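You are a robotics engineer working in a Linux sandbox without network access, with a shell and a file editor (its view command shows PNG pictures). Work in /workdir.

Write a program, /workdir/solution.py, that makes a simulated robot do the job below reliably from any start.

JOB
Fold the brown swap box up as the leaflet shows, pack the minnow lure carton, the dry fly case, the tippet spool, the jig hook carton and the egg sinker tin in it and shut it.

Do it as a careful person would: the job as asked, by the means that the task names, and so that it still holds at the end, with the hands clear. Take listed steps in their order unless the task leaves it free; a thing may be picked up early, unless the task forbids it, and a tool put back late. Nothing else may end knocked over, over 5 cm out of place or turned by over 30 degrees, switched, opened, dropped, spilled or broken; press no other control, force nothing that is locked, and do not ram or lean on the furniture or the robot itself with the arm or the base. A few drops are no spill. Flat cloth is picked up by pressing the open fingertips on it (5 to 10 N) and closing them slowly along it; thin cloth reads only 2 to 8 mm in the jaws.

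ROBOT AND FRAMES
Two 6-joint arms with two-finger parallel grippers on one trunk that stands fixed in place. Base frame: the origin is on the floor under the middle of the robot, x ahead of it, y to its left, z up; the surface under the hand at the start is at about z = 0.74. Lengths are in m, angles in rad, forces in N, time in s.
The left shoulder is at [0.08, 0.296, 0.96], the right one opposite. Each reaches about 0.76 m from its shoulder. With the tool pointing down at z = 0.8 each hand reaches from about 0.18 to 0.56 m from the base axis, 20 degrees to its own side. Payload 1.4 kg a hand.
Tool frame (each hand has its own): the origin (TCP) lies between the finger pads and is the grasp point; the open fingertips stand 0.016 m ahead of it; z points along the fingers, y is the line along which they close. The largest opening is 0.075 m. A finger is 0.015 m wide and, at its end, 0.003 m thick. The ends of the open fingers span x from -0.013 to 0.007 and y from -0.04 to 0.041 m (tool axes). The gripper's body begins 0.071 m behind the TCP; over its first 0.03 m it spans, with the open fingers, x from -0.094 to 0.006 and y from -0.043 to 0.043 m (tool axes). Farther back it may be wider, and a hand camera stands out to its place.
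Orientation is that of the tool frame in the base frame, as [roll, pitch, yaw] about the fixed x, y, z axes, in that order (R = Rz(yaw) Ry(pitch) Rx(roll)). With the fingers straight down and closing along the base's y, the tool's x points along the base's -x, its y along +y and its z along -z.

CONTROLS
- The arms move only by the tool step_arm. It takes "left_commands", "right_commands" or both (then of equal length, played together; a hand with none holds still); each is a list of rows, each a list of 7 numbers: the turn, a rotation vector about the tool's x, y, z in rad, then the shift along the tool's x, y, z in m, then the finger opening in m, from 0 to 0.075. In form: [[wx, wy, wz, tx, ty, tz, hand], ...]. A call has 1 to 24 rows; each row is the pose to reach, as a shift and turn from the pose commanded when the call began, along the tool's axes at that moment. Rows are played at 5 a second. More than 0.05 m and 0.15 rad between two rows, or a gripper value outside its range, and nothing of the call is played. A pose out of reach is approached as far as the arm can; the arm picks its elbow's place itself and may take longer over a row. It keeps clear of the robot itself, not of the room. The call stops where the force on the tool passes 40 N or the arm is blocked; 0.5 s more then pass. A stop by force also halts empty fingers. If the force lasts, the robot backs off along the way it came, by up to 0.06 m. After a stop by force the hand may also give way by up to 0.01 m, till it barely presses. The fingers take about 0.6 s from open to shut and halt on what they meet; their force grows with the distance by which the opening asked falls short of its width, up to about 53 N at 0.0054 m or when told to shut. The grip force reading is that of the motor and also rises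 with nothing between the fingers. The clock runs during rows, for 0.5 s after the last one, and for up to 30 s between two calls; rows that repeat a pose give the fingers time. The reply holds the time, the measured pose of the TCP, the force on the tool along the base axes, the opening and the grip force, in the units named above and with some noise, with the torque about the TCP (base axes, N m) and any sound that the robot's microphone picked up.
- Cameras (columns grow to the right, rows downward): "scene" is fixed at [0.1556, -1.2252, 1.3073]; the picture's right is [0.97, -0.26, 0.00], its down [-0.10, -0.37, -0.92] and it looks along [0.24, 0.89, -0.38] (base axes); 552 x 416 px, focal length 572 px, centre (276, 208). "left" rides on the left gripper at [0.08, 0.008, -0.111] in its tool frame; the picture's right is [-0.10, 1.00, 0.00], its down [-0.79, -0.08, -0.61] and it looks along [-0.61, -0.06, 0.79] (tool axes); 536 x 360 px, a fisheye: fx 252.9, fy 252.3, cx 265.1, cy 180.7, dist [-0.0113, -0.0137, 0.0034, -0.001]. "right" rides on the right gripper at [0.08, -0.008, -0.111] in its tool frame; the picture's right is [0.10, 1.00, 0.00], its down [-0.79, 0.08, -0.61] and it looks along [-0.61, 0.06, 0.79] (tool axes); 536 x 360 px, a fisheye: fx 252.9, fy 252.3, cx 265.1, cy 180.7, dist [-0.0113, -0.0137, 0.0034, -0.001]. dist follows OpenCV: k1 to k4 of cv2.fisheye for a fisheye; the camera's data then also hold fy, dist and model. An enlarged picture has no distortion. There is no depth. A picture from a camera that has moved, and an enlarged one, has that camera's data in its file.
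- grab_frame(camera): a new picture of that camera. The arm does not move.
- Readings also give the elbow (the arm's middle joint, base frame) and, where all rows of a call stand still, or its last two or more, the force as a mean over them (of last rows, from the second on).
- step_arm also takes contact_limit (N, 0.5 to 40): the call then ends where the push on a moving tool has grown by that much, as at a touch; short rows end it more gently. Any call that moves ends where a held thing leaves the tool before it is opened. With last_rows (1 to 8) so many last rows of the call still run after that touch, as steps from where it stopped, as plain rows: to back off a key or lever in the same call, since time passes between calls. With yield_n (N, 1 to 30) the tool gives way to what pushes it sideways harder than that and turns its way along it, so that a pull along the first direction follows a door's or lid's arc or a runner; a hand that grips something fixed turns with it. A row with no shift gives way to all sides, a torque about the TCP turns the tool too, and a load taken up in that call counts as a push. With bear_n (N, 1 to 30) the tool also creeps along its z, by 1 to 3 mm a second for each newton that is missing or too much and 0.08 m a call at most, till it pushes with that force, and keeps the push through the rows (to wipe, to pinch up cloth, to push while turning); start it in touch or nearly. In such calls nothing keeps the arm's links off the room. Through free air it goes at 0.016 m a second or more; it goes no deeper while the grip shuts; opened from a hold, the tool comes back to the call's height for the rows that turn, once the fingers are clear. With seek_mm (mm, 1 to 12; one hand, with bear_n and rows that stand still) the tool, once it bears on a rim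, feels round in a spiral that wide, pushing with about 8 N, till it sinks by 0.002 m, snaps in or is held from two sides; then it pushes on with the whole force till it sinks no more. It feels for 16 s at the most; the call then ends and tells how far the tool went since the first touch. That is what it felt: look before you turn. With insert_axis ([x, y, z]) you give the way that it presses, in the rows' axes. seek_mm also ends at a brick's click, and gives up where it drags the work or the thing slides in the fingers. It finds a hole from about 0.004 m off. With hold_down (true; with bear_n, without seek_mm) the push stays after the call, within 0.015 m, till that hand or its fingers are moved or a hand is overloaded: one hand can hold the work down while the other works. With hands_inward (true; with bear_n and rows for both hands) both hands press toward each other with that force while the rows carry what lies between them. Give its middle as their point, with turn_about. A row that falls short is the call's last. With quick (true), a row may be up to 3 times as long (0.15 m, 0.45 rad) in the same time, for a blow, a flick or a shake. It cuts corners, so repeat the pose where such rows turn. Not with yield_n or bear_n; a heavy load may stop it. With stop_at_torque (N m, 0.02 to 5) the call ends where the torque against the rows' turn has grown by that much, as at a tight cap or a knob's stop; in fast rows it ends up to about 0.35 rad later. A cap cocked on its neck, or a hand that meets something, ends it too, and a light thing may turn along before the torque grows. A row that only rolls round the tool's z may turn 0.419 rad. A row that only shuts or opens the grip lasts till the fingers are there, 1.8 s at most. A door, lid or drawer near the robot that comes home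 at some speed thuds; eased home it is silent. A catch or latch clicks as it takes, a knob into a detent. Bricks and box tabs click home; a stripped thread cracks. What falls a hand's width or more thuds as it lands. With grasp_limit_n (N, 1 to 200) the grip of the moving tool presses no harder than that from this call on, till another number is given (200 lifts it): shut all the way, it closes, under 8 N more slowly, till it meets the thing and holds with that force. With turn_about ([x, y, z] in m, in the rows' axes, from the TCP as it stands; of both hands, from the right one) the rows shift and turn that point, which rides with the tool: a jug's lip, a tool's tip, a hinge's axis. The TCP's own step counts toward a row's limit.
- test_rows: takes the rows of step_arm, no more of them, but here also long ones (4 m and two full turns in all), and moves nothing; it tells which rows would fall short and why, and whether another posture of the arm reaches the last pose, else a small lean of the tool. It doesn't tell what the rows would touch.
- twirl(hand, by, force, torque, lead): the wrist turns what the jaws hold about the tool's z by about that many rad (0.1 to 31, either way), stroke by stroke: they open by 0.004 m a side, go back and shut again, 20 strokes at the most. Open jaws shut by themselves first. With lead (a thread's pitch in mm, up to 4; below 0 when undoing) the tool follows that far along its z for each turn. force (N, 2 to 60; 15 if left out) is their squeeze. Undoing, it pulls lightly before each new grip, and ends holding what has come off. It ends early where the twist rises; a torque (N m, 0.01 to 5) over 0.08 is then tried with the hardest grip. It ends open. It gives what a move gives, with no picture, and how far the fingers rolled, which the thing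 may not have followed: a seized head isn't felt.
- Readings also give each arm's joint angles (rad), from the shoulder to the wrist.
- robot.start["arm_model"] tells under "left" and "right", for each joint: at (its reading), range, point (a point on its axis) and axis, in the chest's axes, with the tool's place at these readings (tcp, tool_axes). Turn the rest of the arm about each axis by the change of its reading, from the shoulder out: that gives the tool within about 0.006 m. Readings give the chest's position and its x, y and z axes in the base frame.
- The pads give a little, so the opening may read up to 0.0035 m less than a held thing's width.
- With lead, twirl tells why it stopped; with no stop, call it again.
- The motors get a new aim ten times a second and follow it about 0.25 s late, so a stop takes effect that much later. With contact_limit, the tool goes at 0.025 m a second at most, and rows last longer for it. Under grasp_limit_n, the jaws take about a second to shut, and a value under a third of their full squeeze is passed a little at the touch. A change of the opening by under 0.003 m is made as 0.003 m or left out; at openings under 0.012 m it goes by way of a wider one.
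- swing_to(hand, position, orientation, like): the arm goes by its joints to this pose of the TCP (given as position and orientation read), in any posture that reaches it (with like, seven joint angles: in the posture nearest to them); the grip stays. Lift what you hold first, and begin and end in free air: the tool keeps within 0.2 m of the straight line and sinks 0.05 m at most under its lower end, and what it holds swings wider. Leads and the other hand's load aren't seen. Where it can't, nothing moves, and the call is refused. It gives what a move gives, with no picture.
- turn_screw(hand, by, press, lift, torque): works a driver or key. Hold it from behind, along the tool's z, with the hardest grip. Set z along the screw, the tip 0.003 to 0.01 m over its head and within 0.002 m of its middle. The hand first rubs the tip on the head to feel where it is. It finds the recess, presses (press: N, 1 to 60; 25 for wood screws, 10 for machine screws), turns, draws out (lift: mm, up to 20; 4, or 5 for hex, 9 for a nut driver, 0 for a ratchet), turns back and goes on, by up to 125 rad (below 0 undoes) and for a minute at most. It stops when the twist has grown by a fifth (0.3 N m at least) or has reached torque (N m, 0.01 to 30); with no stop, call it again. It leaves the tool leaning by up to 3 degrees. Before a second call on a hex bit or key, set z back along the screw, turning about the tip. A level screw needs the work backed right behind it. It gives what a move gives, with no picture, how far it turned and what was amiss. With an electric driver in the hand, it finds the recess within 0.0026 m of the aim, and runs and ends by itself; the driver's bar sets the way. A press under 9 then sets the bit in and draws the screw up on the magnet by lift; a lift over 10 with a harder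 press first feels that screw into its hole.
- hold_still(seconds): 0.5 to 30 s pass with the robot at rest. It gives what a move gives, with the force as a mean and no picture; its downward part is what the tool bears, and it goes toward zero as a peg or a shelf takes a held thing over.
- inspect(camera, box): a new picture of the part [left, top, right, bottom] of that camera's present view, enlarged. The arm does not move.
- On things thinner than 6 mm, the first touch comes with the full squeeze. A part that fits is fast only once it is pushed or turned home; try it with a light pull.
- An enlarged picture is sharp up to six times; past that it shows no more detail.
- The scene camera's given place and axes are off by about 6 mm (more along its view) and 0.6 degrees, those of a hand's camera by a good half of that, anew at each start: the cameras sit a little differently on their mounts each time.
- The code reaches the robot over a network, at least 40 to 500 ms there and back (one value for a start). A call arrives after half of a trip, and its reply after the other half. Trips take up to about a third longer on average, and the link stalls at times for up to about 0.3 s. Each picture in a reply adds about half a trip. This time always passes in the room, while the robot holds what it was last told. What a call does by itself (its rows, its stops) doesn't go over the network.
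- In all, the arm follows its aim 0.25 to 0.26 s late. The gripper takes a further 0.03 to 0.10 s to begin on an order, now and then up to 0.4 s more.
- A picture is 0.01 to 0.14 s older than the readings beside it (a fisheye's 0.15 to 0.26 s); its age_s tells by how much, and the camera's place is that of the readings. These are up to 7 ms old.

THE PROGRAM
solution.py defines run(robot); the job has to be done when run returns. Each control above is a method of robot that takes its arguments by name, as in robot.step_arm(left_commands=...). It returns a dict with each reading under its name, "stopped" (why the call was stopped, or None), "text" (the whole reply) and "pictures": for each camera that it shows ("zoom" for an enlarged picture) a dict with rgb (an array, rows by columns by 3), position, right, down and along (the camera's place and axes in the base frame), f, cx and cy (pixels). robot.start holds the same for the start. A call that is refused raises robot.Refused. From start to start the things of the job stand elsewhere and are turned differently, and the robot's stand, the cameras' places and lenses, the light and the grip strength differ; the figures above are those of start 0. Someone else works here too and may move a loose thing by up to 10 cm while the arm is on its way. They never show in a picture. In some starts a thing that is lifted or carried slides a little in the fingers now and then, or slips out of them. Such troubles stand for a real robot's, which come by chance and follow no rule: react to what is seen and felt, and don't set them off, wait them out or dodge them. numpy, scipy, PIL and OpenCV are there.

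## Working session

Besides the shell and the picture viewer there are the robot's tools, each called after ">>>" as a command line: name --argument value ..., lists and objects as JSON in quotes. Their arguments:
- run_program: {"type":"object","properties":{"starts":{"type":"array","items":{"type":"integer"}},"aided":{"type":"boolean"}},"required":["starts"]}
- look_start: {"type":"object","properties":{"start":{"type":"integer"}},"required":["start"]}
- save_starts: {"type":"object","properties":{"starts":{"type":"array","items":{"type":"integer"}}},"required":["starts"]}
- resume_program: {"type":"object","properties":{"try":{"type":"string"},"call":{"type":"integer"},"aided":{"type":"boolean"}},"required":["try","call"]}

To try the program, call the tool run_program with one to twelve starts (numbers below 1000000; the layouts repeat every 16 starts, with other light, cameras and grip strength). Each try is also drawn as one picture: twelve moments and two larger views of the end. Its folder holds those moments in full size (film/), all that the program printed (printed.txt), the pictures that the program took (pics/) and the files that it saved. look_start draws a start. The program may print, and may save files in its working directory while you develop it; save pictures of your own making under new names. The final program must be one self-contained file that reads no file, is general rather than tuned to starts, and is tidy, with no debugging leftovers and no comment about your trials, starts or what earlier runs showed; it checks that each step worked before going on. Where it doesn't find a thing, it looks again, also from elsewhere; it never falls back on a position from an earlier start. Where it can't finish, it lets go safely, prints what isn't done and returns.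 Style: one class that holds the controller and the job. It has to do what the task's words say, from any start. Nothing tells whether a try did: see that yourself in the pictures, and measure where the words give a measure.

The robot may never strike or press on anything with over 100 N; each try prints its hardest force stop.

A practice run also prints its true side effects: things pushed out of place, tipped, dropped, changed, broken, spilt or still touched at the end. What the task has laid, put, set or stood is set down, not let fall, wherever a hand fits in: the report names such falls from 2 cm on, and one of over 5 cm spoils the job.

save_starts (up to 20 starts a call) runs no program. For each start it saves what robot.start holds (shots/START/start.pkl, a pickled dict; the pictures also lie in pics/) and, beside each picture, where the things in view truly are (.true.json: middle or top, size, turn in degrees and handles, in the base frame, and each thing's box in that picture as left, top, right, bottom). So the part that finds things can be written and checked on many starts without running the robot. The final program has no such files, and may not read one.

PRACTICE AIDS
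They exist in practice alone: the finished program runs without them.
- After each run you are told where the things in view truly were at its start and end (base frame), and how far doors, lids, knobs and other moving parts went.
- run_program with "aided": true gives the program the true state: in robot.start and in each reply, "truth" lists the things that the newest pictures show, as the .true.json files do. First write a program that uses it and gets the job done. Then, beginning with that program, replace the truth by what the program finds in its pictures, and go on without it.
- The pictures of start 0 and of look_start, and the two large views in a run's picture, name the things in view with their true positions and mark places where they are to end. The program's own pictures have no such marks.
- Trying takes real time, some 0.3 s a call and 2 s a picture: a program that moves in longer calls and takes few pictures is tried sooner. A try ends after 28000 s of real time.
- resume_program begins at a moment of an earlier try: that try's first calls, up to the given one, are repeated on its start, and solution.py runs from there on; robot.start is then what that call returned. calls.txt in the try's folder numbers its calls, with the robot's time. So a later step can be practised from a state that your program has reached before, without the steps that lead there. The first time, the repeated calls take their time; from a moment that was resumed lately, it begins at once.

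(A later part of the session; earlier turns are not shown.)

```bash
cd /workdir && cat src/d_lid.py
```

```text
    # ------------------------------------------------------------------ back wall, wings and flap

    def grip_front(self):
        """Have the left hand hold the tray by its double front wall, unless it does."""
        arm, spot = self.arms["left"], vec(-0.05, 0.078, 0.028 if any(map(self.packed, self.goods)) else 0.016)
        self.withdraw("right")
        if arm.grip > 0 or arm.gap < 0.005 or np.linalg.norm(self.local(self.tool("left")[0]) - spot) > 0.025:
            if arm.wrench.any() or arm.grip == 0 < arm.gap - 0.001:
                self.lift_off("left", 0.03)
            self.grip("left", spot, [lean(0, tilt) for tilt in (25, 32, 40, 15)], 0.005)

    def back_paths(self):
        """Ways to get a finger under the lid's end and swing the back wall up with it."""
        def under(angle, force=1.5, radius=0.19):
            tip = crease.point + radius * crease.radial(angle) - 0.004 * crease.onward(angle)
            return pose(tip, R, 0, force * crease.onward(angle))

        crease = self.crease("back")
        low = crease.point + 0.25 * crease.out + 0.014 * UP
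        for heading in (80, 70, 60, 50, 40):
            R = self.facing(rz(heading - 90) @ rx(60) @ DOWN)
            yield [pose(low + 0.08 * UP, R, 0), pose(low), pose(low - 0.05 * crease.out), under(15, radius=0.2), under(25, radius=0.2),
                   *map(under, range(35, 96, 10)), *[under(angle, 0) for angle in (90, 70, 45)], under(35, 0, 0.25)]

    def raise_back(self):
        """Lift the tray so that the lid comes off the table, and swing the back wall up."""
        poses = self.approach("right", self.back_paths)
        spot, R = self.aimed("left")
        self.reach("right", poses[1], within=0.003)
        self.move("left", pose(), pose(spot + 0.035 * UP, rot(self.crease("back").axis * 0.05) @ R), step=0.01)
        self.move("right", *poses[2:5], step=0.012)
        self.probe("right", "arc")
        self.move("left", pose(spot, R), pose(force=-18 * UP), step=0.008)
        self.move("right", *poses[5:-4], step=0.012)
        self.dwell(15)
        self.probe("right", "up")
        self.move("right", *poses[-4:], step=0.02)
        self.relax(3, "flap")
        self.loosen(0.006, 2)
        self.look("right", back=(0, 43, 55), lid=(-3, 5, 22))

    def fold_back(self):
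        for _ in range(3):
            if self.angle("back") + self.angle("lid") < 30:
                self.grip_front()
                self.arrange("left", (0, -8, -15), right=self.back_paths)
                self.raise_back()
        if self.angle("back") + self.angle("lid") < 30:
            raise Failed("the back wall does not come up")
        self.stand_tray(dict(left=self.backing_paths, right=self.lid_paths))
        self.stand_lid_up()
        self.dwell(15)
        self.probe("right", "stood")
        steps = np.linspace(1, -0.1, 10)
        self.together({"right": [self.raising(t, max(0, 6 * t - 3), 0.01 * (1 - t)) for t in steps],
                       "left": [self.backing(max(0, 4 * t - 2), 0.015 * (t < 0.2)) for t in steps]})
        self.move("right", self.raising(-0.1, off=0.05), step=0.012)
        self.lift_off("left")
        self.look("left", "right", back=(35, 50, 62), lid=(0, 20, 40))

    def twist(self, name, yaws, paths, rest):
        """Take a wing or the flap by its faces and turn it in about its crease, so far that it stays."""
        for _ in range(4):
            if self.angle(name) > rest - 5:
                return
            self.grip_front()
            self.arrange("left", yaws, right=paths)
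            self.relax(2, "back", "lid")
            self.look()
            poses = self.approach("right", paths)
            self.reach("right", poses[1], step=0.015, within=0.002)
            self.move("right", *[poses[2]] * 3)
            self.probe("right", "gripped")
            if self.arms["right"].gap > 0.001:
                self.move("right", *poses[3:-4], step=0.008)
                self.dwell(15)
                self.probe("right", "twisted")
                held = self.arms["right"].gap > 0.001
                self.move("right", *poses[-4:], step=0.015)
                if held:
                    self.expect(name, rest, 2)
                    return
            else:
                self.move("right", poses[1], poses[0], step=0.015)
            self.look("right", **{name: (-10, self.angle(name), 95)})
        raise Failed("a wing or the flap does not fold")

    def wing_path(self, name, slant, lead):
        crease, start = self.crease(name, -0.043), self.angle(name) + lead
        down = unit(self.crease(name, 0.01).point - self.crease(name).point)

        def at(angle, gap, back=0.0):
            radial = crease.radial(angle)
            z = cos(slant) * down - sin(slant) * radial
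            return pose(crease.point + 0.021 * radial - back * z, axes(z, np.cross(radial, z)), gap)

        wide = 0.04 + 0.0006 * lead
        return [at(start, wide, 0.08), at(start, wide), *[at(angle, 0) for angle in (*np.linspace(start, 150, 10), 120, 90)],
                at(90, 0.02), at(90, 0.02, 0.08)]

    def flap_path(self, slant, along):
        start, lid, across = max(self.angle("flap"), 5), self.angle("lid"), self.box_frame()[1][:, 0]
        give = np.clip(self.angle("back") + lid - 44, 0, 34)

        def at(angle, gap, back=0.0, strain=0.0):
            crease = self.crease("flap", along, lid=lid - give * strain)
            z = sin(slant) * across - cos(slant) * crease.radial(angle)
            return pose(crease.point + 0.013 * crease.radial(angle) - back * z, axes(z, np.cross(across, z)), gap, -1.5 * strain * crease.up)

        return [at(start, 0.045, 0.06), at(start, 0.045), *[at(start + (115 - start) * t, 0, 0, min(1, 2 * t)) for t in np.linspace(0, 1, 11)],
                at(92, 0, 0, 0.7), at(69, 0, 0, 0.4), at(69, 0.03, 0, 0.4), at(69, 0.03, 0.06, 0.4)]

    def fold_wings(self):
        for name in ("wingF", "wingN"):
            self.twist(name, (-50, -60, -70, -40), lambda: (self.wing_path(name, slant, lead) for lead in (0, 20) for slant in (20, 10, 0)), 89)
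        self.twist("flap", (0, -10, -20, -30, -40), lambda: (self.flap_path(slant, along) for slant in (30, 40, 48) for along in (-0.02, 0.03)), 63)

    # ------------------------------------------------------------------ shutting

    def astride(self, lid, press, heel, gap=0.07):
        """The pose with one fingertip low on the upright back wall and the other on the lid, and their two pushes."""
        crease = self.crease("lid", 0, back=90)
        low = crease.point - 0.0145 * crease.out - CARD / 2 * crease.up
        surface = crease.point - CARD / 2 * crease.onward(lid)
        along = (low - surface) @ crease.radial(lid)
        high = surface + (along + math.sqrt(along ** 2 + gap ** 2 - (low - surface) @ (low - surface))) * crease.radial(lid)
        y = unit(high - low)
        R = axes(np.cross(y, -crease.axis), y)
        meet = high + crease.onward(lid) * (high - low)[2] / sin(lid)
        return pose(meet, R, gap, press * crease.onward(lid) + heel * crease.up, at=(meet - (low + high) / 2) @ R)

    def on_flap(self, R, lid, flap, push=0.0, drag=0.0, off=0.0):
        """The pose in which the shut fingers bear on the flap's outer face, the back wall being upright."""
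        crease = self.crease("flap", 0, back=90, lid=lid)
        spot = crease.point + 0.02 * crease.radial(flap) - (CARD / 2 + off) * crease.onward(flap)
        return pose(spot, R, 0, -push * self.box_frame()[1][:, 1] - drag * UP, at=(0, -0.003, 0))

    def backing(self, force=0.0, off=0.0, rise=0.0):
        """The pose in which the left fingers back the front wall."""
        return pose(self.world((0, 0.085 + off, 0.03 + rise)), self.facing(rz(15) @ rx(-55) @ DOWN), 0, self.facing(vec(0, -force, 0)))

    def raising(self, t, force=0.0, off=0.0):
        """The pose in which a right finger has pushed the lid part of the way from its rest to an upright back wall."""
        back, lid = self.angle("back"), self.angle("lid")
        crease, angle = self.crease("lid", 0, back=back + (90 - back) * t), lid + (max(40, lid) - lid) * t
        spot = crease.point + 0.057 * crease.radial(angle) - CARD / 2 * crease.onward(angle) + self.facing(vec(0, -off, 0))
        return pose(spot, self.astride(40, 0, 0).R, np.clip(0.02 + 0.1 * t, 0.02, 0.07), force * crease.onward(angle), finger=1)

    def flap_paths(self):
        for tilt, pitch in ((22, 0), (22, 15), (28, 25)):
            R = self.facing(rx(-tilt) @ ry(-pitch) @ DOWN)
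            yield [self.on_flap(R, 72, 65), self.on_flap(R, 72, 112, 12), *self.backing_paths()[0]]

    def backing_paths(self):
        return [[self.backing(off=0.03, rise=0.06), self.backing(3)]]

    def lid_paths(self):
        return [[self.raising(0, off=0.05), self.raising(0.5, 2), self.astride(40, 3, 0), self.astride(72, 4.5, 10.5), self.astride(83, 6.5, 0)]]

    def stand_tray(self, *needs):
        """Slide the tray, unless it stands so, to where the hands can take the paths of the first of some needs
        that can be met, and let go of it."""
        self.withdraw("right")
        for work in needs:
            if min(self.best_fit(hand, paths())[0] for hand, paths in work.items()) > -0.003 and abs(self.x[5]) < 0.6:
                break
            self.grip_front()
            if self.arrange("left", YAWS, **work) > -0.003:
                break
        if self.arms["left"].wrench.any():
            self.lift_off("left", 0.03)
        self.relax(2, "back", "lid")
        self.look("left")

    def stand_lid_up(self):
        """Push the back wall upright with the right hand, while the left backs the tray."""
        self.swing("right", self.raising(0, off=0.05))
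        self.approach("left", self.backing_paths)
        self.reach("left", self.backing(off=0.012), self.backing(off=0.001), step=0.01)
        self.move("right", self.raising(0, off=0.05), self.raising(0, off=0.008), step=0.01)
        steps = np.linspace(0, 1, 13)
        self.together({"right": [self.raising(t, 3 * t) for t in steps], "left": [self.backing(2 * t) for t in steps]})
        self.probe("right", "raised")

    def bring_lid_over(self):
        """Take the lid nearly down with one finger, while the other keeps the back wall upright."""
        steps, lid = np.linspace(0, 1, 13), max(40, self.angle("lid"))
        self.together({"right": [self.astride(lid + (72 - lid) * t, 3 + 1.5 * t, 2 * min(1, 3 * t)) for t in steps],
                       "left": [self.backing(2 + min(1, 3 * t)) for t in steps]})
        self.together({"right": [self.astride(72, 4.5, 0)] * 2, "left": [self.backing()] * 2})
        self.probe("right", "over")
        self.move("left", self.backing(off=0.025), step=0.012)

    def tuck_flap(self):
        """Bend the flap in over the front wall and take it down behind it."""
        flap, steps = self.angle("flap"), np.linspace(0, 1, 7)
        R = self.first_fit("left", self.flap_paths())[0].R
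        self.move("left", self.on_flap(R, 72, flap, off=0.025), step=0.012)
        self.reach("left", self.on_flap(R, 72, flap, off=0.003), step=0.008)
        self.together({"right": [self.astride(72, 4.5, 10.5 * t) for t in np.linspace(0, 1, 13)],
                       "left": [self.on_flap(R, 72, flap + (112 - flap) * t, 12.5 * t) for t in np.linspace(0, 1, 13)]})
        self.probe("left", "bent")
        self.together({"right": [self.astride(72 + 9 * t, 4.5, 10.5) for t in steps],
                       "left": [self.on_flap(R, 72 + 9 * t, 112 - 7 * t, 12.5, 3) for t in steps]})
        self.probe("left", "tucked")
        self.together({"right": [self.astride(81 + 2 * t, 4.5 + 2 * t, 10.5 * (1 - t)) for t in steps],
                       "left": [self.on_flap(R, 81, 105 - 30 * t, 12.5 * max(0, 1 - 1.3 * t)) for t in steps]})
        self.move("right", self.astride(82, 2, 0))
        self.move("left", pose(self.world((0, 0.095, 0.1))), step=0.012)
        self.lift_off("right")
        for name, angle in dict(back=86, lid=82, flap=85).items():
            self.expect(name, angle, 2)
        self.withdraw("right")

    def shut(self):
        for _ in range(3):
            self.withdraw("left")
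            self.stand_tray(dict(left=self.flap_paths, right=self.lid_paths))
            self.stand_lid_up()
            self.bring_lid_over()
            self.tuck_flap()
            self.look("left", back=(45, 87, 91), lid=(20, 84, 95))
            if self.angle("back") + self.angle("lid") > 166:
                self.press("left", (0, 0.068, 0.046), [lean(0, tilt) for tilt in (5, 20, 35)] + [lean(-60, 40)], 7, 0.018)
                self.dwell(20)
                self.probe("left", "home")
                self.lift_off("left")
                self.expect("back", 88, 1.5)
                self.look("left", lid=(45, 91, 96))
                self.withdraw("left")
                if abs(self.angle("back") + self.angle("lid") - 180) < 4:
                    return
            self.expect("flap", 68, 3)
        raise Failed("the lid does not stay shut")
```

```bash
cd /workdir && sed -n 296,440p src/b_core.py
```

```text
    def surroundings(self, hand, working=False):
        """A function that tells the room between an arm at some joint angles and all that it may not touch;
        at work, it may touch the box, and the table with its fingers."""
        arm, (others, sizes) = self.arms[hand], self.balls(OTHER[hand])
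        card = None if working else cKDTree(self.card_points())
        error = self.true_joints(hand, arm.q, np.zeros(6)) - arm.q

        def room(q, gap, give=0):
            balls, radii = arm_balls(arm, q + error, gap)
            asked = arm_balls(arm, q + give, gap)[0] if np.any(give) else balls
            height = balls[:, 2] - np.interp(balls[:, 1] - self.home[1], (0.18, 0.22), (TABLE, TABLE + 0.03))
            distances = [np.linalg.norm(b - np.clip(b, *PLATFORM), axis=1) for b in (balls, asked)]
            distances += [(self.home + (0.197, 0, 0) - balls) @ EASEL, (np.linalg.norm(balls[:, None] - others, axis=2) - sizes).min(1)]
            distances.append(np.linalg.norm(balls - np.minimum(balls, 0.97) * UP - arm.points[0] * (1, 1, 0), axis=1) - 0.04)
            if working:
                height[:FINGER_BALLS] = np.inf
            else:
                distances.append(card.query(balls)[0] - CARD)
            return (np.min(distances + [height], 0) - radii).min()

        return room

    def best_fit(self, hand, paths, enough=0.0):
        """The reach and room that the first list of poses with enough of them has to spare, or the best; and that list."""
        room, best = self.surroundings(hand, working=True), (-np.inf, None)
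        for poses in paths:
            try:
                rows = self.line(hand, poses)
            except Failed:
                continue
            spare = min(min(row.reach / 4 - 0.012, room(row.q, row.grip, row.give) - 0.009) for row in rows)
            if spare > best[0]:
                best = spare, poses
            if spare > enough:
                break
        return best

    def first_fit(self, hand, paths, enough=0.0):
        spare, poses = self.best_fit(hand, paths, enough)
        if spare < -0.014:
            raise Failed("the %s hand has no room to work" % hand)
        self.remark("fit", hand, round(spare, 3))
        return poses

    def route(self, nodes, room, margin):
        """The shortest free way from the first to the second of some joint angles, by way of the others."""
        needs = [min(margin, room(q) - 0.003) for q in nodes]
        cost, checked = np.linalg.norm((np.array(nodes)[:, None] - nodes) * (1, 1, 1, 0.5, 0.5, 0.3), axis=2) + 0.05, set()

        def free(i, j):
            span = np.abs(nodes[i] - nodes[j]).max()
            return all(room(nodes[i] + (nodes[j] - nodes[i]) * t) >
                       min(margin, needs[i] + 0.04 * t * span, needs[j] + 0.04 * (1 - t) * span)
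                       for t in np.linspace(0, 1, 3 + int(span / 0.04))[1:-1])

        while True:
            lengths, onward = dijkstra(cost, indices=1, return_predecessors=True)
            if np.isinf(lengths[0]):
                return None
            legs = [(0, onward[0])]
            while legs[-1][1] != 1:
                legs.append((legs[-1][1], onward[legs[-1][1]]))
            blocked = [leg for leg in legs if leg not in checked and not free(*leg)]
            if not blocked:
                return [q for i, j in legs for q in [*np.linspace(nodes[i], nodes[j], 2 + int(np.abs(nodes[i] - nodes[j]).max() / 0.1))[1:], nodes[j]]]
            checked.update(legs)
            for i, j in blocked:
                cost[i, j] = cost[j, i] = np.inf

    def swing(self, hand, target, margin=0.02):
        """Go to a pose through free air, joint by joint, by way of other poses where something is in the way."""
        arm, room, goal = self.arms[hand], self.surroundings(hand), self.line(hand, [target])[0]
        ends, gap, random = [arm.q_aim, goal.q], max(goal.grip, arm.grip), np.random.default_rng(0)
        vias = [inverse(arm, p - back * R[:, 2] + rise * UP, R)[0] for p, R in (forward(arm, q)[:2] for q in ends)
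                for back, rise in ((0.05, 0), (0.12, 0), (0.2, 0), (0, 0.06), (0, 0.15), (0.1, 0.1), (0.12, 0.2), (0.2, 0.12))]
        vias.append(self.solve(hand, PARK[hand], DOWN)[0])
        for _ in range(4):
            vias = [q for q in np.clip(vias, arm.low, arm.high) if room(q, gap) > margin]
            way = self.route([arm.q_aim, goal.q] + vias, lambda q: room(q, gap), margin)
            if way and self.play({hand: [SimpleNamespace(q=q, grip=goal.grip, wrench=np.zeros(6), give=0) for q in way]}):
                if arm.in_step and np.abs(arm.q_sent - arm.q)[[0, 4, 5]].max() < 0.03:
                    return
                self.synchronise(hand)
                self.move(hand, target)
                return
            if not arm.in_step:
                self.move(hand, pose(self.tool(hand)[0] + (0.02, 0, 0.02)))
            vias += [q + random.normal(0, spread, 6) for q in ends for spread in np.linspace(0.05, 0.35, 30)]
        raise Failed("the %s hand finds no free way to %s" % (hand, np.round(target.p, 3)))

    def approach(self, hand, paths, look=None):
        """Go to the start of the first fitting path and look from there, till things are where they were thought to be.
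        Gives the path as it is then."""
        def begins_here(path):
            return np.linalg.norm(path[0].p - start.p) < 0.012 and np.linalg.norm(unrot(path[0].R.T @ start.R)) < 0.1

        poses = self.first_fit(hand, paths())
        for _ in range(5):
            start = poses[0]
            self.swing(hand, start)
            (look or self.look)(hand)
            options = list(paths())
            poses, (spare, close) = self.first_fit(hand, options), self.best_fit(hand, filter(begins_here, options))
            if spare > min(0, self.best_fit(hand, [poses])[0]) - 0.005:
                return close
        raise Failed("things do not keep still")

    # ------------------------------------------------------------------ pictures

    def shoot(self, hand):
        arm = self.arms[hand]
        self.send({hand: [(arm.q_sent, arm.grip)]})
        return self.view(hand, self.robot.grab_frame(camera=hand)["pictures"][hand])

    def zoom(self, point, half):
        """An enlarged scene picture of the room around a point."""
        pic = self.scene
        Q = (point - pic["position"]) @ np.c_[pic["right"], pic["down"], pic["along"]]
        middle, size = project(pic, Q), vec(1, 0.75) * half * pic["f"] / Q[2]
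        box = np.clip([middle - size, middle + size], 0, pic["rgb"].shape[1::-1]).astype(int).ravel().tolist()
        return self.view("scene", self.robot.inspect(camera="scene", box=box)["pictures"]["zoom"])

    def view(self, camera, pic):
        """A picture with all that is needed to place its camera."""
        view = SimpleNamespace(camera=camera, pic=pic, rgb=pic["rgb"].astype(np.float32), wobble=np.zeros(6))
        view.hidden = np.zeros(pic["rgb"].shape[:2], np.uint8)
        balls = [self.balls(hand) for hand in HANDS if hand != camera] + [shoulder_balls(arm) for arm in self.arms.values()]
        view.balls, view.radii = (np.concatenate(part) for part in zip(*balls))
        if camera in HANDS:
            arm = self.arms[camera]
            view.q, view.gap, view.terms = arm.q, arm.gap, error_terms(arm, arm.q, self.slack(camera))
            p, R = self.mount(camera)
            for part in finger_parts(arm.gap):
                dense = (part[:, None, None] + (part[None, :, None] - part[:, None, None]) * vec(0, .33, .66)[:, None]).reshape(-1, 3)
                cv2.fillConvexPoly(view.hidden, cv2.convexHull(project(pic, (dense - p) @ R).astype(np.int32)), 1)
            margin = 9 if self.P[ARM[camera].mount, ARM[camera].mount][4, 4] < 0.001 ** 2 else 25
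            view.hidden = cv2.dilate(view.hidden, np.ones((margin, margin), np.uint8))
            rows, columns = np.indices(view.hidden.shape)
            view.hidden[np.hypot(columns - pic["cx"], rows - pic["cy"]) > 250] = 1
        view.hidden[:3], view.hidden[-3:], view.hidden[:, :3], view.hidden[:, -3:] = 1, 1, 1, 1
        return view

    def mount(self, hand):
        p, R = camera_mount(hand)
        error = self.x[ARM[hand].mount]
```

```bash
cd /workdir && cat src/e_pack.py; cat dev/common.py dev/harness.py; cat dryall.sh lg.sh lq.sh
```

```text
    # ------------------------------------------------------------------ finding the goods

    def resemblance(self, view, image, thing, places, band):
        """How well a thing would explain a picture at each of some places: its outline, its colour and its label."""
        def seen(points):
            uv = project(view.pic, (points - eye) @ axes)
            return sample(image, uv) * self.unhidden(view, uv)[..., None]

        eye, axes, _ = self.camera(view)
        turns = Rotation.from_euler("z", places[:, 2:], degrees=True).as_matrix().transpose(0, 2, 1)
        middle = np.c_[places[:, :2], np.full(len(places), TABLE + 0.006)][:, None]
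        rim, normals = thing.rim @ turns, thing.normals @ turns
        far = (((eye - middle - rim) * normals).sum(2) < 0)[..., None]
        edge, across = middle + rim + far * thing.height * UP, band * (normals + (far - 0.5) * UP)
        inner, outer = seen(edge - across), seen(edge + across)
        weights = np.where(far, (1, 0.8), (1, 0.5))
        outline = ((inner * weights).max(2) - (outer * weights).max(2)).mean(1)
        colour = np.minimum(inner[..., 0].mean(1) / 0.3, 1) - 2 * seen(edge + 0.008 * normals)[..., 0].mean(1)
        label = seen(middle + rim[:, ::2] * np.resize((0.15, 0.4), 20)[:, None] + thing.height * UP)[..., 1].mean(1)
        return 0.6 * outline + 0.2 * colour + 0.2 * np.minimum(label / 0.4, 1)

    def spot(self, view, name):
        """The place (x, y, yaw) at which a picture shows a thing best, and how well."""
        def best(place, shift, turn, band):
            shifts, turns = np.linspace(-shift, shift, 13), [0] if thing.round else np.linspace(-turn, turn, 13)
            places = place + np.stack(np.meshgrid(shifts, shifts, turns), -1).reshape(-1, 3)
            scores = self.resemblance(view, image, thing, places, band)
            return scores.max(), places[scores.argmax()]

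        thing, (x0, y0, _) = GOODS[name], self.home
        image, xs, ys = likeness(view.rgb, thing), np.arange(x0 - 0.21, x0 + 0.27, 0.004), np.arange(y0 - 0.2, y0 + 0.56, 0.004)
        top, seen = self.top_view(view, xs, ys, TABLE + 0.018)
        colour = likeness(top, thing)[..., 0] * seen
        blobs = cv2.GaussianBlur(colour, (0, 0), 4) - 1.5 * cv2.GaussianBlur(colour, (0, 0), 12)
        peaks = sorted(map(tuple, np.argwhere(blobs == ndimage.maximum_filter(blobs, 9))), key=lambda cell: -blobs[cell])
        found = [best(best(vec(xs[i], ys[j], 0), 0.015 + thing.length / 3, 90, 0.004)[1], 0.005, 12, 0.0018) for i, j in peaks[:3] if blobs[i, j] > 0.02]
        return max(found, key=lambda one: one[0], default=(0, None))

    def locate(self, *names):
        """Find goods afresh with the left hand's camera: from where it is, from above where they were or seem to be,
        then from other places. Tells whether all were found."""
        def search(view):
            for name in list(hints):
                score, place = self.spot(view, name)
                self.spotted(view, name, score, place)
                if score > 0.55 and view.camera == "left" and np.linalg.norm(place[:2] - self.tool("left")[0][:2]) < 0.17:
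                    self.goods[name] = place
                    del hints[name]
                elif score > 0.35:
                    hints[name] = place[:2]

        hints = {name: self.goods.pop(name, self.home + (0, 0.31, 0))[:2] for name in names}
        search(self.shoot("left"))
        for turn, offset in ((-60, None), (0, None), (-60, (-0.1, 0.32)), (60, None), (0, (0.08, 0.3)), (-90, (0, 0.08)),
                             (90, (0, 0.42)), (-100, None), (0, (0.15, 0.15)), (0, (-0.12, 0.15)), (100, None)):
            if hints and self.oversee("left", vec(*(self.home[:2] + offset if offset else next(iter(hints.values()))), TABLE), 0.11, turn):
                search(self.shoot("left"))
                if hints and turn == 0:
                    search(self.zoom(self.home + (0, 0.25, 0), 0.3))
        return not hints

    # ------------------------------------------------------------------ packing

    def packed(self, name):
        """Tells whether a thing lies in the box, clear of where the wings and the flap come down."""
        x, y, yaw = self.goods.get(name, np.zeros(3))
        rim = self.local(GOODS[name].rim @ rz(yaw).T + (x, y, TABLE))
        return np.abs(rim[:, 0]).max() < 0.09 and -0.076 < rim[:, 1].min() and rim[:, 1].max() < 0.065

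    def clearance(self, name, points):
        """How far some points keep from the box's walls and from the other goods."""
        x, y, z = np.moveaxis(self.local(points), -1, 0)
        gaps = [np.maximum(np.abs(np.maximum(np.abs(x) - 0.104, np.abs(y) - 0.078)) - 0.005, z - 0.047)]
        gaps += [np.maximum(outside(GOODS[other], place, points), z - 0.008 - GOODS[other].height)
                 for other, place in self.goods.items() if other != name]
        return np.min(gaps, axis=(0, -1))

    def free_slot(self, name):
        """A thing's place in the box, or the nearest at which it and the fingers have room."""
        thing, shifts = GOODS[name], np.arange(-0.12, 0.121, 0.003)
        spots = (thing.slot + np.stack(np.meshgrid(shifts, shifts), -1).reshape(-1, 2)) @ np.eye(2, 3)
        spots = spots[(np.abs(spots[:, 0]) + thing.width / 2 < 0.086) & (np.abs(spots[:, 1] + 0.006) + thing.length / 2 < 0.066)]
        shape = np.r_[thing.rim, thing.rim[::4] / 2, jaws(thing.width + 0.008) @ lean(-90, 25, -90).T]
        room = np.minimum(self.clearance(name, self.world(spots[:, None] + shape + CARD * UP)), 0.003)
        return spots[np.argmax(20 * room - np.linalg.norm(spots[:, :2] - thing.slot, axis=1))]

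    def slot_paths(self, *spots):
        """Ways to come down on places in the box with a thing between the fingers."""
        for tilt, sway in ((20, 0), (28, 0), (34, 0), (34, 10), (34, 18)):
            R = self.facing(ry(-sway) @ lean(-90, tilt, -90))
            yield [pose(self.world((*spot[:2], z)), R, 0) for spot in spots for z in (CARRY, 0.032, 0.002)]

    def pick_paths(self, name):
        """Ways to take a thing across its width and carry it over the box, those with room for the fingers first."""
        thing, (x, y, yaw), options = GOODS[name], self.goods[name], []
        over = self.first_fit("left", self.slot_paths(thing.slot))[0]
        tilt, ahead = math.degrees(math.asin(-over.R[2, 0])), math.degrees(self.x[5]) - 90
        for heading in range(-180, 180, 20) if thing.round else (yaw - 90, yaw + 90):
            for steeper, sway in itertools.product((0, 10, -10, -20, -30), (0, 8, -8, 16, -16, 24)):
                R = rz(heading + 90) @ ry(-sway) @ lean(-90, tilt + steeper, -90)
                room, gap = max((min(self.clearance(name, (x, y, TABLE + 0.008) + jaws(gap) @ R.T), 0.003) + gap / 20, gap)
                                for gap in (min(OPEN, thing.width + 0.028), thing.width + 0.014))
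                cost = abs(steeper) + abs(sway) + 5 * (1 - cos(heading - ahead)) - 8000 * room
                options.append((cost, len(options), R, gap))
        for _, _, R, gap in sorted(options):
            down = [pose(vec(x, y, TABLE + z), R, gap) for z in (0.08, 0.036, 0.004)]
            yield [*down, pose(vec(x, y, TABLE + CARRY), R, 0), pose((down[0].p + over.p) / 2, R @ rot(unrot(R.T @ over.R) / 2)), over]

    def transfer(self, name):
        """Take a thing gently, carry it low, and set it down in the box. Tells whether it stayed between the fingers."""
        def look_again(hand):
            if not self.locate(name):
                raise Failed("the %s is not in sight" % name)

        arm = self.arms["left"]
        if name not in self.goods:
            look_again("left")
        hover, above, touch, lifted, _, over = self.approach("left", lambda: self.pick_paths(name), look_again)
        if np.linalg.norm(self.tool("left")[0] - hover.p) > 0.02:
            self.swing("left", hover)
        self.reach("left", above, step=0.012, within=0.0015)
        self.move("left", touch, step=0.006)
        self.reach("left", pose(vec(*touch.p[:2], self.tool("left")[0][2] + 0.002)), within=0.0015)
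        self.probe("left", "astride")
        held = self.tool("left")[0][2] < TABLE + 0.021 and self.move("left", *[pose(gap=0)] * 7, grasp_limit_n=GENTLE) and arm.gap > 0.015
        self.probe("left", "grasp")
        if held and self.move("left", lifted, over, step=0.015) and arm.gap > 0.015:
            self.look()
            over, above, down = self.first_fit("left", self.slot_paths(self.free_slot(name)))
            held = self.reach("left", over, above, step=0.012, within=0.0015) and self.move("left", down, down, step=0.005)
            self.probe("left", "laid")
            self.goods[name] = vec(*down.p[:2], 0)
        else:
            held, self.goods[name] = False, vec(*self.tool("left")[0][:2], 0)
        held = held and arm.gap > 0.015
        self.set_down()
        return held

    def set_down(self):
        """Lower what the left hand holds, unless it is down, let it go and rise."""
        arm, (x, y, z) = self.arms["left"], self.aimed("left")[0]
        if arm.grip == 0 and arm.gap > 0.015 and z > TABLE + 0.01:
            self.move("left", pose(vec(x, y, TABLE + 0.008)), step=0.006)
        self.move("left", *[pose(gap=min(OPEN, arm.gap + 0.01))] * 3)
        self.move("left", pose(vec(x, y, TABLE + 0.08)), step=0.01, grasp_limit_n=200)

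    def pack(self):
        def slots():
            return self.slot_paths(*(thing.slot for thing in GOODS.values()))

        self.stand_tray(dict(left=lambda: (a + b for a in slots() for b in self.flap_paths()), right=self.lid_paths), dict(left=slots))
        self.locate(*GOODS)
        tries, laid = dict.fromkeys(GOODS, 0), dict.fromkeys(GOODS, True)
        while max(tries.values()) < 6:
            waiting = [name for name in GOODS if not self.packed(name) or not laid[name] and tries[name] < 3]
            if waiting:
                name = min(waiting, key=tries.get)
                tries[name] += 1
                laid[name] = self.transfer(name)
                self.locate(name)
            elif self.locate(*GOODS) and all(map(self.packed, GOODS)):
                return
        raise Failed("the %s does not go in" % name)

TN = {'front wall': 'front', 'wall top': 'top', 'inner wall': 'inner', 'back wall': 'back', 'lid': 'lid', 'lid flap': 'flap'}
for _a, _k in (('right', 'N'), ('left', 'F')):
    TN.update({_a + ' side': 'side' + _k, _a + ' front ear': 'fear' + _k, _a + ' back ear': 'bear' + _k, _a + ' lid wing': 'wing' + _k})
def _probe(s, hand, tag):
    s.show(hand, tag)
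    if tag in SNAPS: s.snap(tag, s.local(s.tool(hand)[0]), .15)
Dev.probe = _probe
def _trace(s, h, force):
    a = s.arms[h]
    log('  >', s.robot.n, (s.local(s.finger(h, -1)) * 1e3).round(), 'miss', (s.miss(h) * 1e3).round(), 'ff', force.round(1), 'gap', a.gap, s.robot.last[h + '_grip_force'])
Dev.trace = _trace
Dev.remark = lambda s, *a: None if a[0] == 'fit' and a[2] > 0 else log('  remark', *a)
STEPS = ['find', 'fold_sides', 'fold_ears', 'fold_front', 'fold_back', 'fold_wings', 'pack', 'shut']
def steps(b, last='shut', skip=()):
    for k in STEPS[getattr(b, 'done', 0):STEPS.index(last) + 1]:
        log('=====', k)
        if k not in skip and b.persist(getattr(b, k)): return log('GAVE UP')
        b.done = STEPS.index(k) + 1; b.mark(k)

def _spotted(s, view, name, score, place):
    if not hasattr(view, 'saved'):
        view.saved = True
        pickle.dump(dict(views=[{k: v for k, v in view.__dict__.items() if k not in ('rgb', 'edges')}], x=s.x, P=s.P, truth=s.robot.truth, n=s.robot.n, arms=s.arms, home=s.home), open('g_%04d.pkl' % s.robot.n, 'wb'))
    t = s.robot.truth.get(name)
    err = '' if place is None or not t else '%s %.0f' % (((place[:2] - t['centre'][:2]) * 1e3).round(), 0 if GOODS[name].round else (place[2] - t['yaw']) % 180 - 90)
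    log('  spot', s.robot.n, view.camera[0], name[:6], '%.2f' % score, err, '' if place is None or not s.calibrated else (s.local(vec(*place[:2], 0))[:2] * 1e3).round())
Dev.spotted = _spotted


import pickle, base64, zlib, time, traceback
np.set_printoptions(suppress=True, linewidth=200)
RECS = []; T0 = time.time()
LOG = open('log.txt', 'w')
def log(*a):
    print(*a, file=LOG, flush=True)
class Counter:
    def __init__(s, r, n):
        s.r = r; s.n = n; s.start = r.start; s.Refused = r.Refused; s.truth = {}; s.t = 0; s.pics = 0; s.last = r.start
        s.eat(r.start)
    def eat(s, r):
        for t in r.get('truth') or []:
            s.truth[t['name'].replace('brown swap box ', '')] = dict(t, n=s.n)
    def __getattr__(s, k):
        f = getattr(s.r, k)
        def g(**a):
            s.n += 1
            r = f(**a); s.eat(r); s.t = r.get('time_s', s.t)
            if 'left_position' in r: s.last = r
            txt = r['text']
            if r.get('stopped'): log('#', s.n, 'STOP', r['stopped'][:90])
            odd = [l for l in txt.split('\n') if not l.startswith(('time_s', 'left_', 'right_', 'chest', 'left joints', 'right joints', 'truth', 'stops so far', 'stopped in')) and l.strip()]
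            odd = [l for l in odd if 'joints allow' not in l and len(l) > (0 if k not in ('inspect', 'grab_frame') else 90)]
            if odd: log('#', s.n, 'TEXT', [l[:260] for l in odd])
            return r
        return g
class Dev(BoxPacker):
    def __init__(s, robot):
        s.raw = robot
        if CHECK:
            d = pickle.loads(zlib.decompress(base64.b85decode(CHECK)))
            s.robot = Counter(robot, d.pop('n')); s.robot.truth = d.pop('truth'); s.__dict__.update(d)
            for a in s.arms.values(): rest_pose(a)
            s.__dict__.setdefault('home', vec(.4, -.09, TABLE)); s.__dict__.setdefault('clicked', False)
        else:
            BoxPacker.__init__(s, Counter(robot, 0))
    def note(s, reply):
        for h, a in s.arms.items():
            RECS.append((h, a.q_sent.copy(), a.q.copy(), a.force.copy(), vec(*reply[h + '_wrist_torque']), s.robot.n, a.gap, a.wrench.copy()))
    def rec(s, h):
        a = s.arms[h]; RECS.append((h, a.q_sent.copy(), a.q.copy(), a.force.copy(), vec(*s.robot.last[h + '_wrist_torque'])))
        pickle.dump(RECS, open('recs.pkl', 'wb'))
    def mark(s, name):
        s.send({'right': [(s.arms['right'].q_sent, s.arms['right'].grip)]})
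        d = {k: v for k, v in s.__dict__.items() if k not in ('robot', 'raw')}
        d['n'] = s.robot.n; d['truth'] = s.robot.truth
        pickle.dump(d, open('ck_%s.pkl' % name, 'wb')); log('MARK', name, s.robot.n, s.robot.t, 'real %.0f cpu %.0f' % (time.time() - T0, time.process_time()))
    def show(s, h, tag='', finger=0):
        p = s.finger(h, finger); a = s.arms[h]
        log('#', s.robot.n, tag, h, 't', s.robot.t, 'tip', (s.local(p) * 1e3).round(1), 'miss', (s.miss(h) * 1e3).round(1), np.degrees(unrot(s.tool(h)[1] @ s.aimed(h)[1].T)).round(1), 'F', a.force, 'gap', a.gap, 'grip', s.robot.last[h + '_grip_force'])
    def angles(s, tag=''):
        T = s.robot.truth; n = max(t['n'] for t in T.values()) if T else 0
        b = T.get('brown swap box')
        log('   ', tag, ' '.join('%s %.0f' % (TN.get(k, k), t['now']) for k, t in sorted(T.items()) if 'now' in t and t['n'] == n and abs(t['now']) > .6), b and (b['centre'], b['yaw'], b['tilt']))
    def snap(s, tag='', at=(0, 0, .02), half=.2):
        if not hasattr(s, 'scenepic'):
            s.scenepic = {k: v for k, v in s.robot.grab_frame(camera='scene')['pictures']['scene'].items() if k != 'rgb'}
        pic = s.scenepic
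        Q = (s.world(at) - pic['position']) @ np.c_[pic['right'], pic['down'], pic['along']]
        u, v = project(pic, Q); w = half * pic['f'] / Q[2]
        r = s.robot.inspect(camera='scene', box=[int(max(0, u - w)), int(max(0, v - w * .75)), int(min(552, u + w)), int(min(416, v + w * .75))])
        cv2.imwrite('s_%04d_%s.jpg' % (s.robot.n, tag), r['pictures']['zoom']['rgb'][:, :, ::-1])
        s.angles(tag)
    def match(s, views, span, ranges):
        tag = '%04d' % s.robot.n; x0 = s.x.copy()
        pickle.dump(dict(views=[{k: v for k, v in view.__dict__.items() if k not in ('rgb', 'edges')} for view in views], x=s.x, P=s.P, truth=s.robot.truth, n=s.robot.n, arms=s.arms, span=span, ranges=ranges, home=s.home), open('m_%s_%d.pkl' % (tag, span * 1000), 'wb'))
        s.counts = []; r = BoxPacker.match(s, views, span, ranges)
        for view in views: cv2.imwrite('o_%s_%s.jpg' % (tag, view.camera), overlay(s, view))
        T = {TN[k]: t['now'] for k, t in s.robot.truth.items() if k in TN and t['n'] >= s.robot.n - 2}
        d = s.x - x0
        log('  look', tag, '%.2f' % r[0], 'lead %.0f' % r[1] if ranges else ' '.join('%d/%d' % tuple(c) for c in s.counts[-len(views):]), 'span %d' % (span * 1000) if span > .02 else '', 'd %.0f %.0f %.0f' % (d[0] * 1e3, d[1] * 1e3, np.degrees(d[5])), 'at %.0f %.0f %.0f' % (s.x[0] * 1e3, s.x[1] * 1e3, np.degrees(s.x[5])),
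            ' '.join('%s %.0f/%s' % (k, s.angle(k), '%.0f' % T[k] if k in T else '?') for k in NAMES[1:] if abs(s.angle(k) - T.get(k, s.angle(k))) > 7 or k in ranges))
        return r
    def fit_box(s, view, least=.5, place=None, panels=None):
        c = BoxPacker.fit_box(s, view, least, place, panels); s.__dict__.setdefault('counts', []).append(c)
        if least > .6: log('  fit', s.robot.n, view.camera, c)
        return c
    def view(s, camera, pic):
        v = BoxPacker.view(s, camera, pic); v.x0 = s.x.copy(); return v
def overlay(b, view, k=1.5):
    im = cv2.resize(view.pic['rgb'][:, :, ::-1], None, fx=k, fy=k, interpolation=cv2.INTER_CUBIC)
    e = b.edge_profiles(view, 2.5)
    for uv, sc, sp in zip(e.uv, e.score, e.spread):
        j = sc.argmax(); ok = sc[j] > 5 and abs(e.d[j]) < sp + .25
        cv2.circle(im, tuple(np.round(((uv + .5) * k - .5) * 4).astype(int)), 5, (0, 255, 0) if ok else (0, 0, 255), -1, cv2.LINE_AA, 2)
    return im
def run(robot):
    b = Dev(robot)
    try:
        main(b)
    except Exception:
        log(traceback.format_exc()); print(traceback.format_exc()[-600:])
    pickle.dump(RECS, open('recs.pkl', 'wb'))
#!/bin/sh
for i in ${@:-0 1 2 3 4 5 6 7 8 9 10 11 12 13 14 15}; do echo $i; done | OMP_NUM_THREADS=1 OPENBLAS_NUM_THREADS=1 xargs -P2 -I{} sh -c 'r=$(python3 dry.py {} 2>&1 | tail -1); echo "{}: $r"'
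#!/bin/sh
# lg.sh run start [regex] [width]
d=$(ls -d runs/$1_start$2); grep -v '^  >' $d/log.txt | grep -v '^ *File\|^ *[~^]*$\|^    [a-z]' | grep -- "${3:-.}" | sed 's/  */ /g' | cut -c1-${4:-170}
#!/bin/sh
# lq.sh run start [from-regex]: log without dull lines
sh lg.sh $1 $2 . 200 | sed -n "/${3:-.}/,\$p" | grep -v "^ fit \|^Traceback" | grep -v "^ look [0-9]* \(0.9[3-9]\|1.00\) [0-9/ ]* d -\?[0-4] -\?[0-4] -\?[01] at [-0-9 ]*$" | sed 's/ t [0-9.]* tip/ /; s/\[ /[/g; s/ \]/]/g'
```

```bash
cd /workdir && sed -n 1,75p src/a_geo.py; grep -n "^def \|^[A-Z_]* = " src/a_geo.py | sed -n 25,100p; cat dry.py
```

```text
"""Fold a flat mailer blank into a box, pack five goods into it and shut it."""
import itertools
import math
from types import SimpleNamespace

import cv2
import numpy as np
from scipy import ndimage
from scipy.sparse.csgraph import dijkstra
from scipy.spatial import cKDTree
from scipy.spatial.transform import Rotation

HANDS = ("left", "right")
OTHER = {"left": "right", "right": "left"}
JOINTS = [0, 1, 3, 4, 5, 6]
TABLE = 0.74
CARD = 0.003
TIP = 0.016
OPEN = 0.075
ELBOW = 0.46
CARRY = 0.068
YAWS = (0, -10, 10, -20, 20, -30, 30)
GENTLE = 8
DOWN = np.diag([-1.0, 1.0, -1.0])
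UP = np.array([0.0, 0.0, 1.0])
STIFFNESS = np.array([80.0, 80.0, 80.0, 10.0, 10.0, 10.0])


def vec(*v):
    return np.array(v, float)


PARK = {"left": vec(0.3, 0.4, 0.98), "right": vec(0.3, -0.45, 0.98)}
PLATFORM = np.array([[-0.3, -0.425, 0.79], [0.165, 0.425, 0.862]])
EASEL = vec(0.84, 0, -0.54)
FINGER_BALLS = 14
AGREEING = 0.65


def unit(v):
    return v / (np.linalg.norm(v, axis=-1, keepdims=True) + 1e-12)


def rot(v):
    return cv2.Rodrigues(np.asarray(v, float))[0]


def unrot(R):
    return Rotation.from_matrix(R).as_rotvec()


def rx(deg):
    return rot((math.radians(deg), 0, 0))


def ry(deg):
    return rot((0, math.radians(deg), 0))


def rz(deg):
    return rot((0, 0, math.radians(deg)))


def sin(deg):
    return math.sin(math.radians(deg))


def cos(deg):
    return math.cos(math.radians(deg))


def pose(p=None, R=None, gap=None, force=(0, 0, 0), finger=0, at=(0, 0, 0)):
    """A place for the middle between the fingertips, or for one of them, and the force to push with there."""
    return SimpleNamespace(p=p, R=R, gap=gap, force=np.asarray(force, float), finger=finger, at=np.asarray(at, float))

56:def ry(deg):
60:def rz(deg):
64:def sin(deg):
68:def cos(deg):
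72:def pose(p=None, R=None, gap=None, force=(0, 0, 0), finger=0, at=(0, 0, 0)):
77:def axes(z, y):
84:def lean(heading, tilt, roll=0):
89:def squared(M):
95:def project(pic, Q):
108:def sample(image, uv):
114:def blank_panels():
151:PANELS = blank_panels()
152:NAMES = list(PANELS)
155:def panel_frames(angles):
166:def rim_samples():
180:def panel_map():
188:def ancestry():
197:def face_samples():
206:FACES = face_samples()
209:def cast(turns, shifts, eye, targets):
222:def good(width, length, height, hue, hue_spread, saturation, slot):
233:GOODS = {"minnow lure carton": good(0.03, 0.09, 0.024, 21, 8, 0.6, (0.063, 0.004)),
240:def outside(thing, place, points):
248:def likeness(rgb, thing):
257:def finger_parts(gap):
266:def fingertip(depth):
273:def jaws(gap):
279:def finger_outline(gap):
293:def arm_balls(arm, q, gap):
308:def shoulder_balls(arm):
314:def camera_mount(hand):
320:def forward(arm, q):
330:def rest_pose(arm):
336:def inverse(arm, p, R):
356:def error_terms(arm, q, slack):
370:ARM = {hand: SimpleNamespace(joints=slice(i, i + 18), foot=slice(i + 18, i + 21), mount=slice(i + 21, i + 27))
372:STATES = 81
"""dry run of solution.py on ideal kinematics: dry.py [start]"""
import sys,os,pickle,numpy as np,runpy
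from scipy.spatial.transform import Rotation
D='/tmp/dry'+(sys.argv[1] if len(sys.argv)>1 else ''); os.makedirs(D,exist_ok=True); os.system('rm -f %s/*'%D); os.chdir(D)
M=runpy.run_path('/workdir/solution.py')
start=pickle.load(open('/workdir/shots/%s/start.pkl'%(sys.argv[1] if len(sys.argv)>1 else 15),'rb'))
class Fake:
    Refused=RuntimeError
    def __init__(s): s.start=start; s.t=0
    def bind(s,b):
        s.b=b; s.cmd={h:a.sent for h,a in b.arms.items()}; s.q={h:a.q.copy() for h,a in b.arms.items()}; s.g={h:a.gap for h,a in b.arms.items()}
    def reply(s):
        r=dict(text='',stopped=None,time_s=round(s.t,1))
        for h in s.cmd:
            r[h+'_position']=s.cmd[h][0]; r[h+'_orientation']=Rotation.from_matrix(s.cmd[h][1]).as_euler('xyz'); r[h+'_joint angles']=np.insert(s.q[h],2,0)
            r[h+'_finger_gap']=s.g[h]; r[h+'_ft_force']=[0,0,0]; r[h+'_wrist_torque']=[0,0,0]; r[h+'_grip_force']=0
        return r
    def step_arm(s,**k):
        for h in s.cmd:
            rows=k.get(h+'_commands')
            if not rows: continue
            p0,R0=s.cmd[h]; last=np.zeros(6); s.t+=.2*len(rows)+.7
            for r in rows:
                r=np.array(r); assert np.linalg.norm(r[3:6]-last[3:])<=.05 and np.linalg.norm(M['unrot'](M['rot'](r[:3])@M['rot'](last[:3]).T))<=.15,('row too long',r,last); last=r[:6]
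                s.cmd[h]=(p0+R0@r[3:6],R0@M['rot'](r[:3])); s.q[h],_=M['inverse'](s.b.arms[h],*s.cmd[h]); s.g[h]=r[6]
        return s.reply()
    def hold_still(s,**k): return s.reply()
    def grab_frame(s,camera): return dict(text='',pictures={camera:start['pictures'][camera]})
    def inspect(s,camera,box): return dict(text='',pictures={'zoom':start['pictures'][camera]})
f=Fake(); b=M['Dev'](f); f.bind(b); b.dry=True
G=M['main'].__globals__; Dev=M['Dev']
def look(*hands,**creases):
    for k,(lo,a,hi) in creases.items(): b.expect(k,a,1)
import json
TG={t['name']:np.array([*t['centre'][:2],t['yaw']%180-90]) for c in ('scene','left','right') for t in json.load(open('/workdir/shots/%s/pics/000_%s.true.json'%(sys.argv[1],c)))['things'] if t['name'] in G['GOODS']}
def locate(*names):
    for n in names: b.goods.setdefault(n,TG[n])
    return True
b.locate=locate
b.persist=lambda step:step()
b.miss=lambda h:np.zeros(3); b.look=look; b.settle=lambda *a,**k:None; b.mark=lambda n:None; b.probe=lambda *a:None; b.trace=lambda *a:None
b.fit=lambda *a:None if hasattr(b,'found') else Dev.fit(b,*a)
def fb(v,l=.5,p=None,panels=None): return np.array([100,100]) if hasattr(b,'found') else Dev.fit_box(b,v,l)
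b.fit_box=fb; b.fit=lambda *a: None if hasattr(b,'found') else Dev.fit(b,*a)
def find(): Dev.find(b); b.found=1; G['log']('home',b.home.round(3))
b.find=find
def lock(R): Dev.lock_front(b,R); b.clicked=True
b.lock_front=lock
note=b.note; held=set()
def note2(r):
    for h,a in b.arms.items():
        if a.wrench.any(): a.q=a.q_aim.copy()
        import inspect
        fn=[f.function for f in inspect.stack()]
        if a.gap==0 and (('grip' in fn or 'twist' in fn) and 'swing' not in fn and abs(b.tool(h)[0][2]-.98)>.02 or h in held): a.gap=.0022 if h=='right' else .009; held.add(h)
        elif a.gap>0: held.discard(h)
        if a.gap==0 and h=='left' and 'transfer' in fn and 'swing' not in fn: a.gap=.04
        if 'pinch' in fn and h=='right' and a.wrench.any() and a.grip<.047: a.gap=a.grip+.024
b.note=note2
ff=b.first_fit
def ff2(hand,paths):
    paths=list(paths)
    if len(paths)>40:
        r=ff(hand,paths); i=[i for i,P in enumerate(paths) if P is r][0]
        if i>1: G['log']('   pick',r[0].p.round(2),i,r[0].R[:,2].round(2),'sway %.0f'%np.degrees(r[0].R[2,1]),r[0].gap)
        return r
    paths=list(paths); room=b.surroundings(hand,True); out=[]
    import inspect
    for P in paths[:12]:
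        try: rows=b.line(hand,P)
        except Exception as e: out.append('X'); continue
        re=[r.reach for r in rows]; ro=[room(r.q,r.grip,r.give) for r in rows]; i=int(np.argmin(re)); r=rows[i]; a=b.arms[hand]
        lim=np.minimum(r.q+r.give-a.low,a.high-r.q-r.give); j=int(lim.argmin()) if lim.min()<r.reach+.01 else 'L'
        k=int(np.argmin(ro)); balls,radii=G['arm_balls'](a,rows[k].q,rows[k].grip); o,sz=b.balls(G['OTHER'][hand])
        d=dict(plat=np.linalg.norm(balls-np.clip(balls,*G['PLATFORM']),axis=1)-radii,easel=(b.home+(.197,0,0)-balls)@G['EASEL']-radii,arm=(np.linalg.norm(balls[:,None]-o,axis=2)-sz).min(1)-radii)
        w=min(d,key=lambda k:d[k].min()); w=w+str(int(d[w].argmin())) if d[w].min()<ro[k]+.006 else 'tab'
        out.append('r%.2f(j%s@%d) %.0f(%s@%d)'%(re[i],j,i,ro[k]*1e3,w,k))
    fn=[f.function for f in inspect.stack()[1:4]]; b.remark=lambda *a:got.append(a); got=[]
    try: r=ff(hand,paths); got=[(0,0,[i for i,P in enumerate(paths) if P is r][0],got[0][2])]; del b.remark
    except G['Failed']:
        r=[P for P,o in zip(paths,out) if o!='X']; got=[(0,0,-1,-1)]
        if not r: G['log']('!!',hand,fn,'all out of reach'); raise
        r=r[0]
    key=(hand,fn[1],len(paths),round(b.x[5],1),np.round(r[2].p if len(r)>2 else r[0].p,1).tobytes())
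    if key not in seen and (len(sys.argv)>2 or got[0][3]<0): G['log']('!!' if got[0][2]<0 else '  ',hand,fn[1],b.x[:2].round(2),'->',got[0][2:],' | '.join(out))
    seen.add(key); return r
seen=set()
b.first_fit=ff2
try: M['main'](b); print('dry ok',b.robot.n,'calls',round(f.t),'s')
except Exception as e:
    import traceback; print('FAIL',e,[(t.name,t.lineno) for t in traceback.extract_tb(e.__traceback__)][2:])
```

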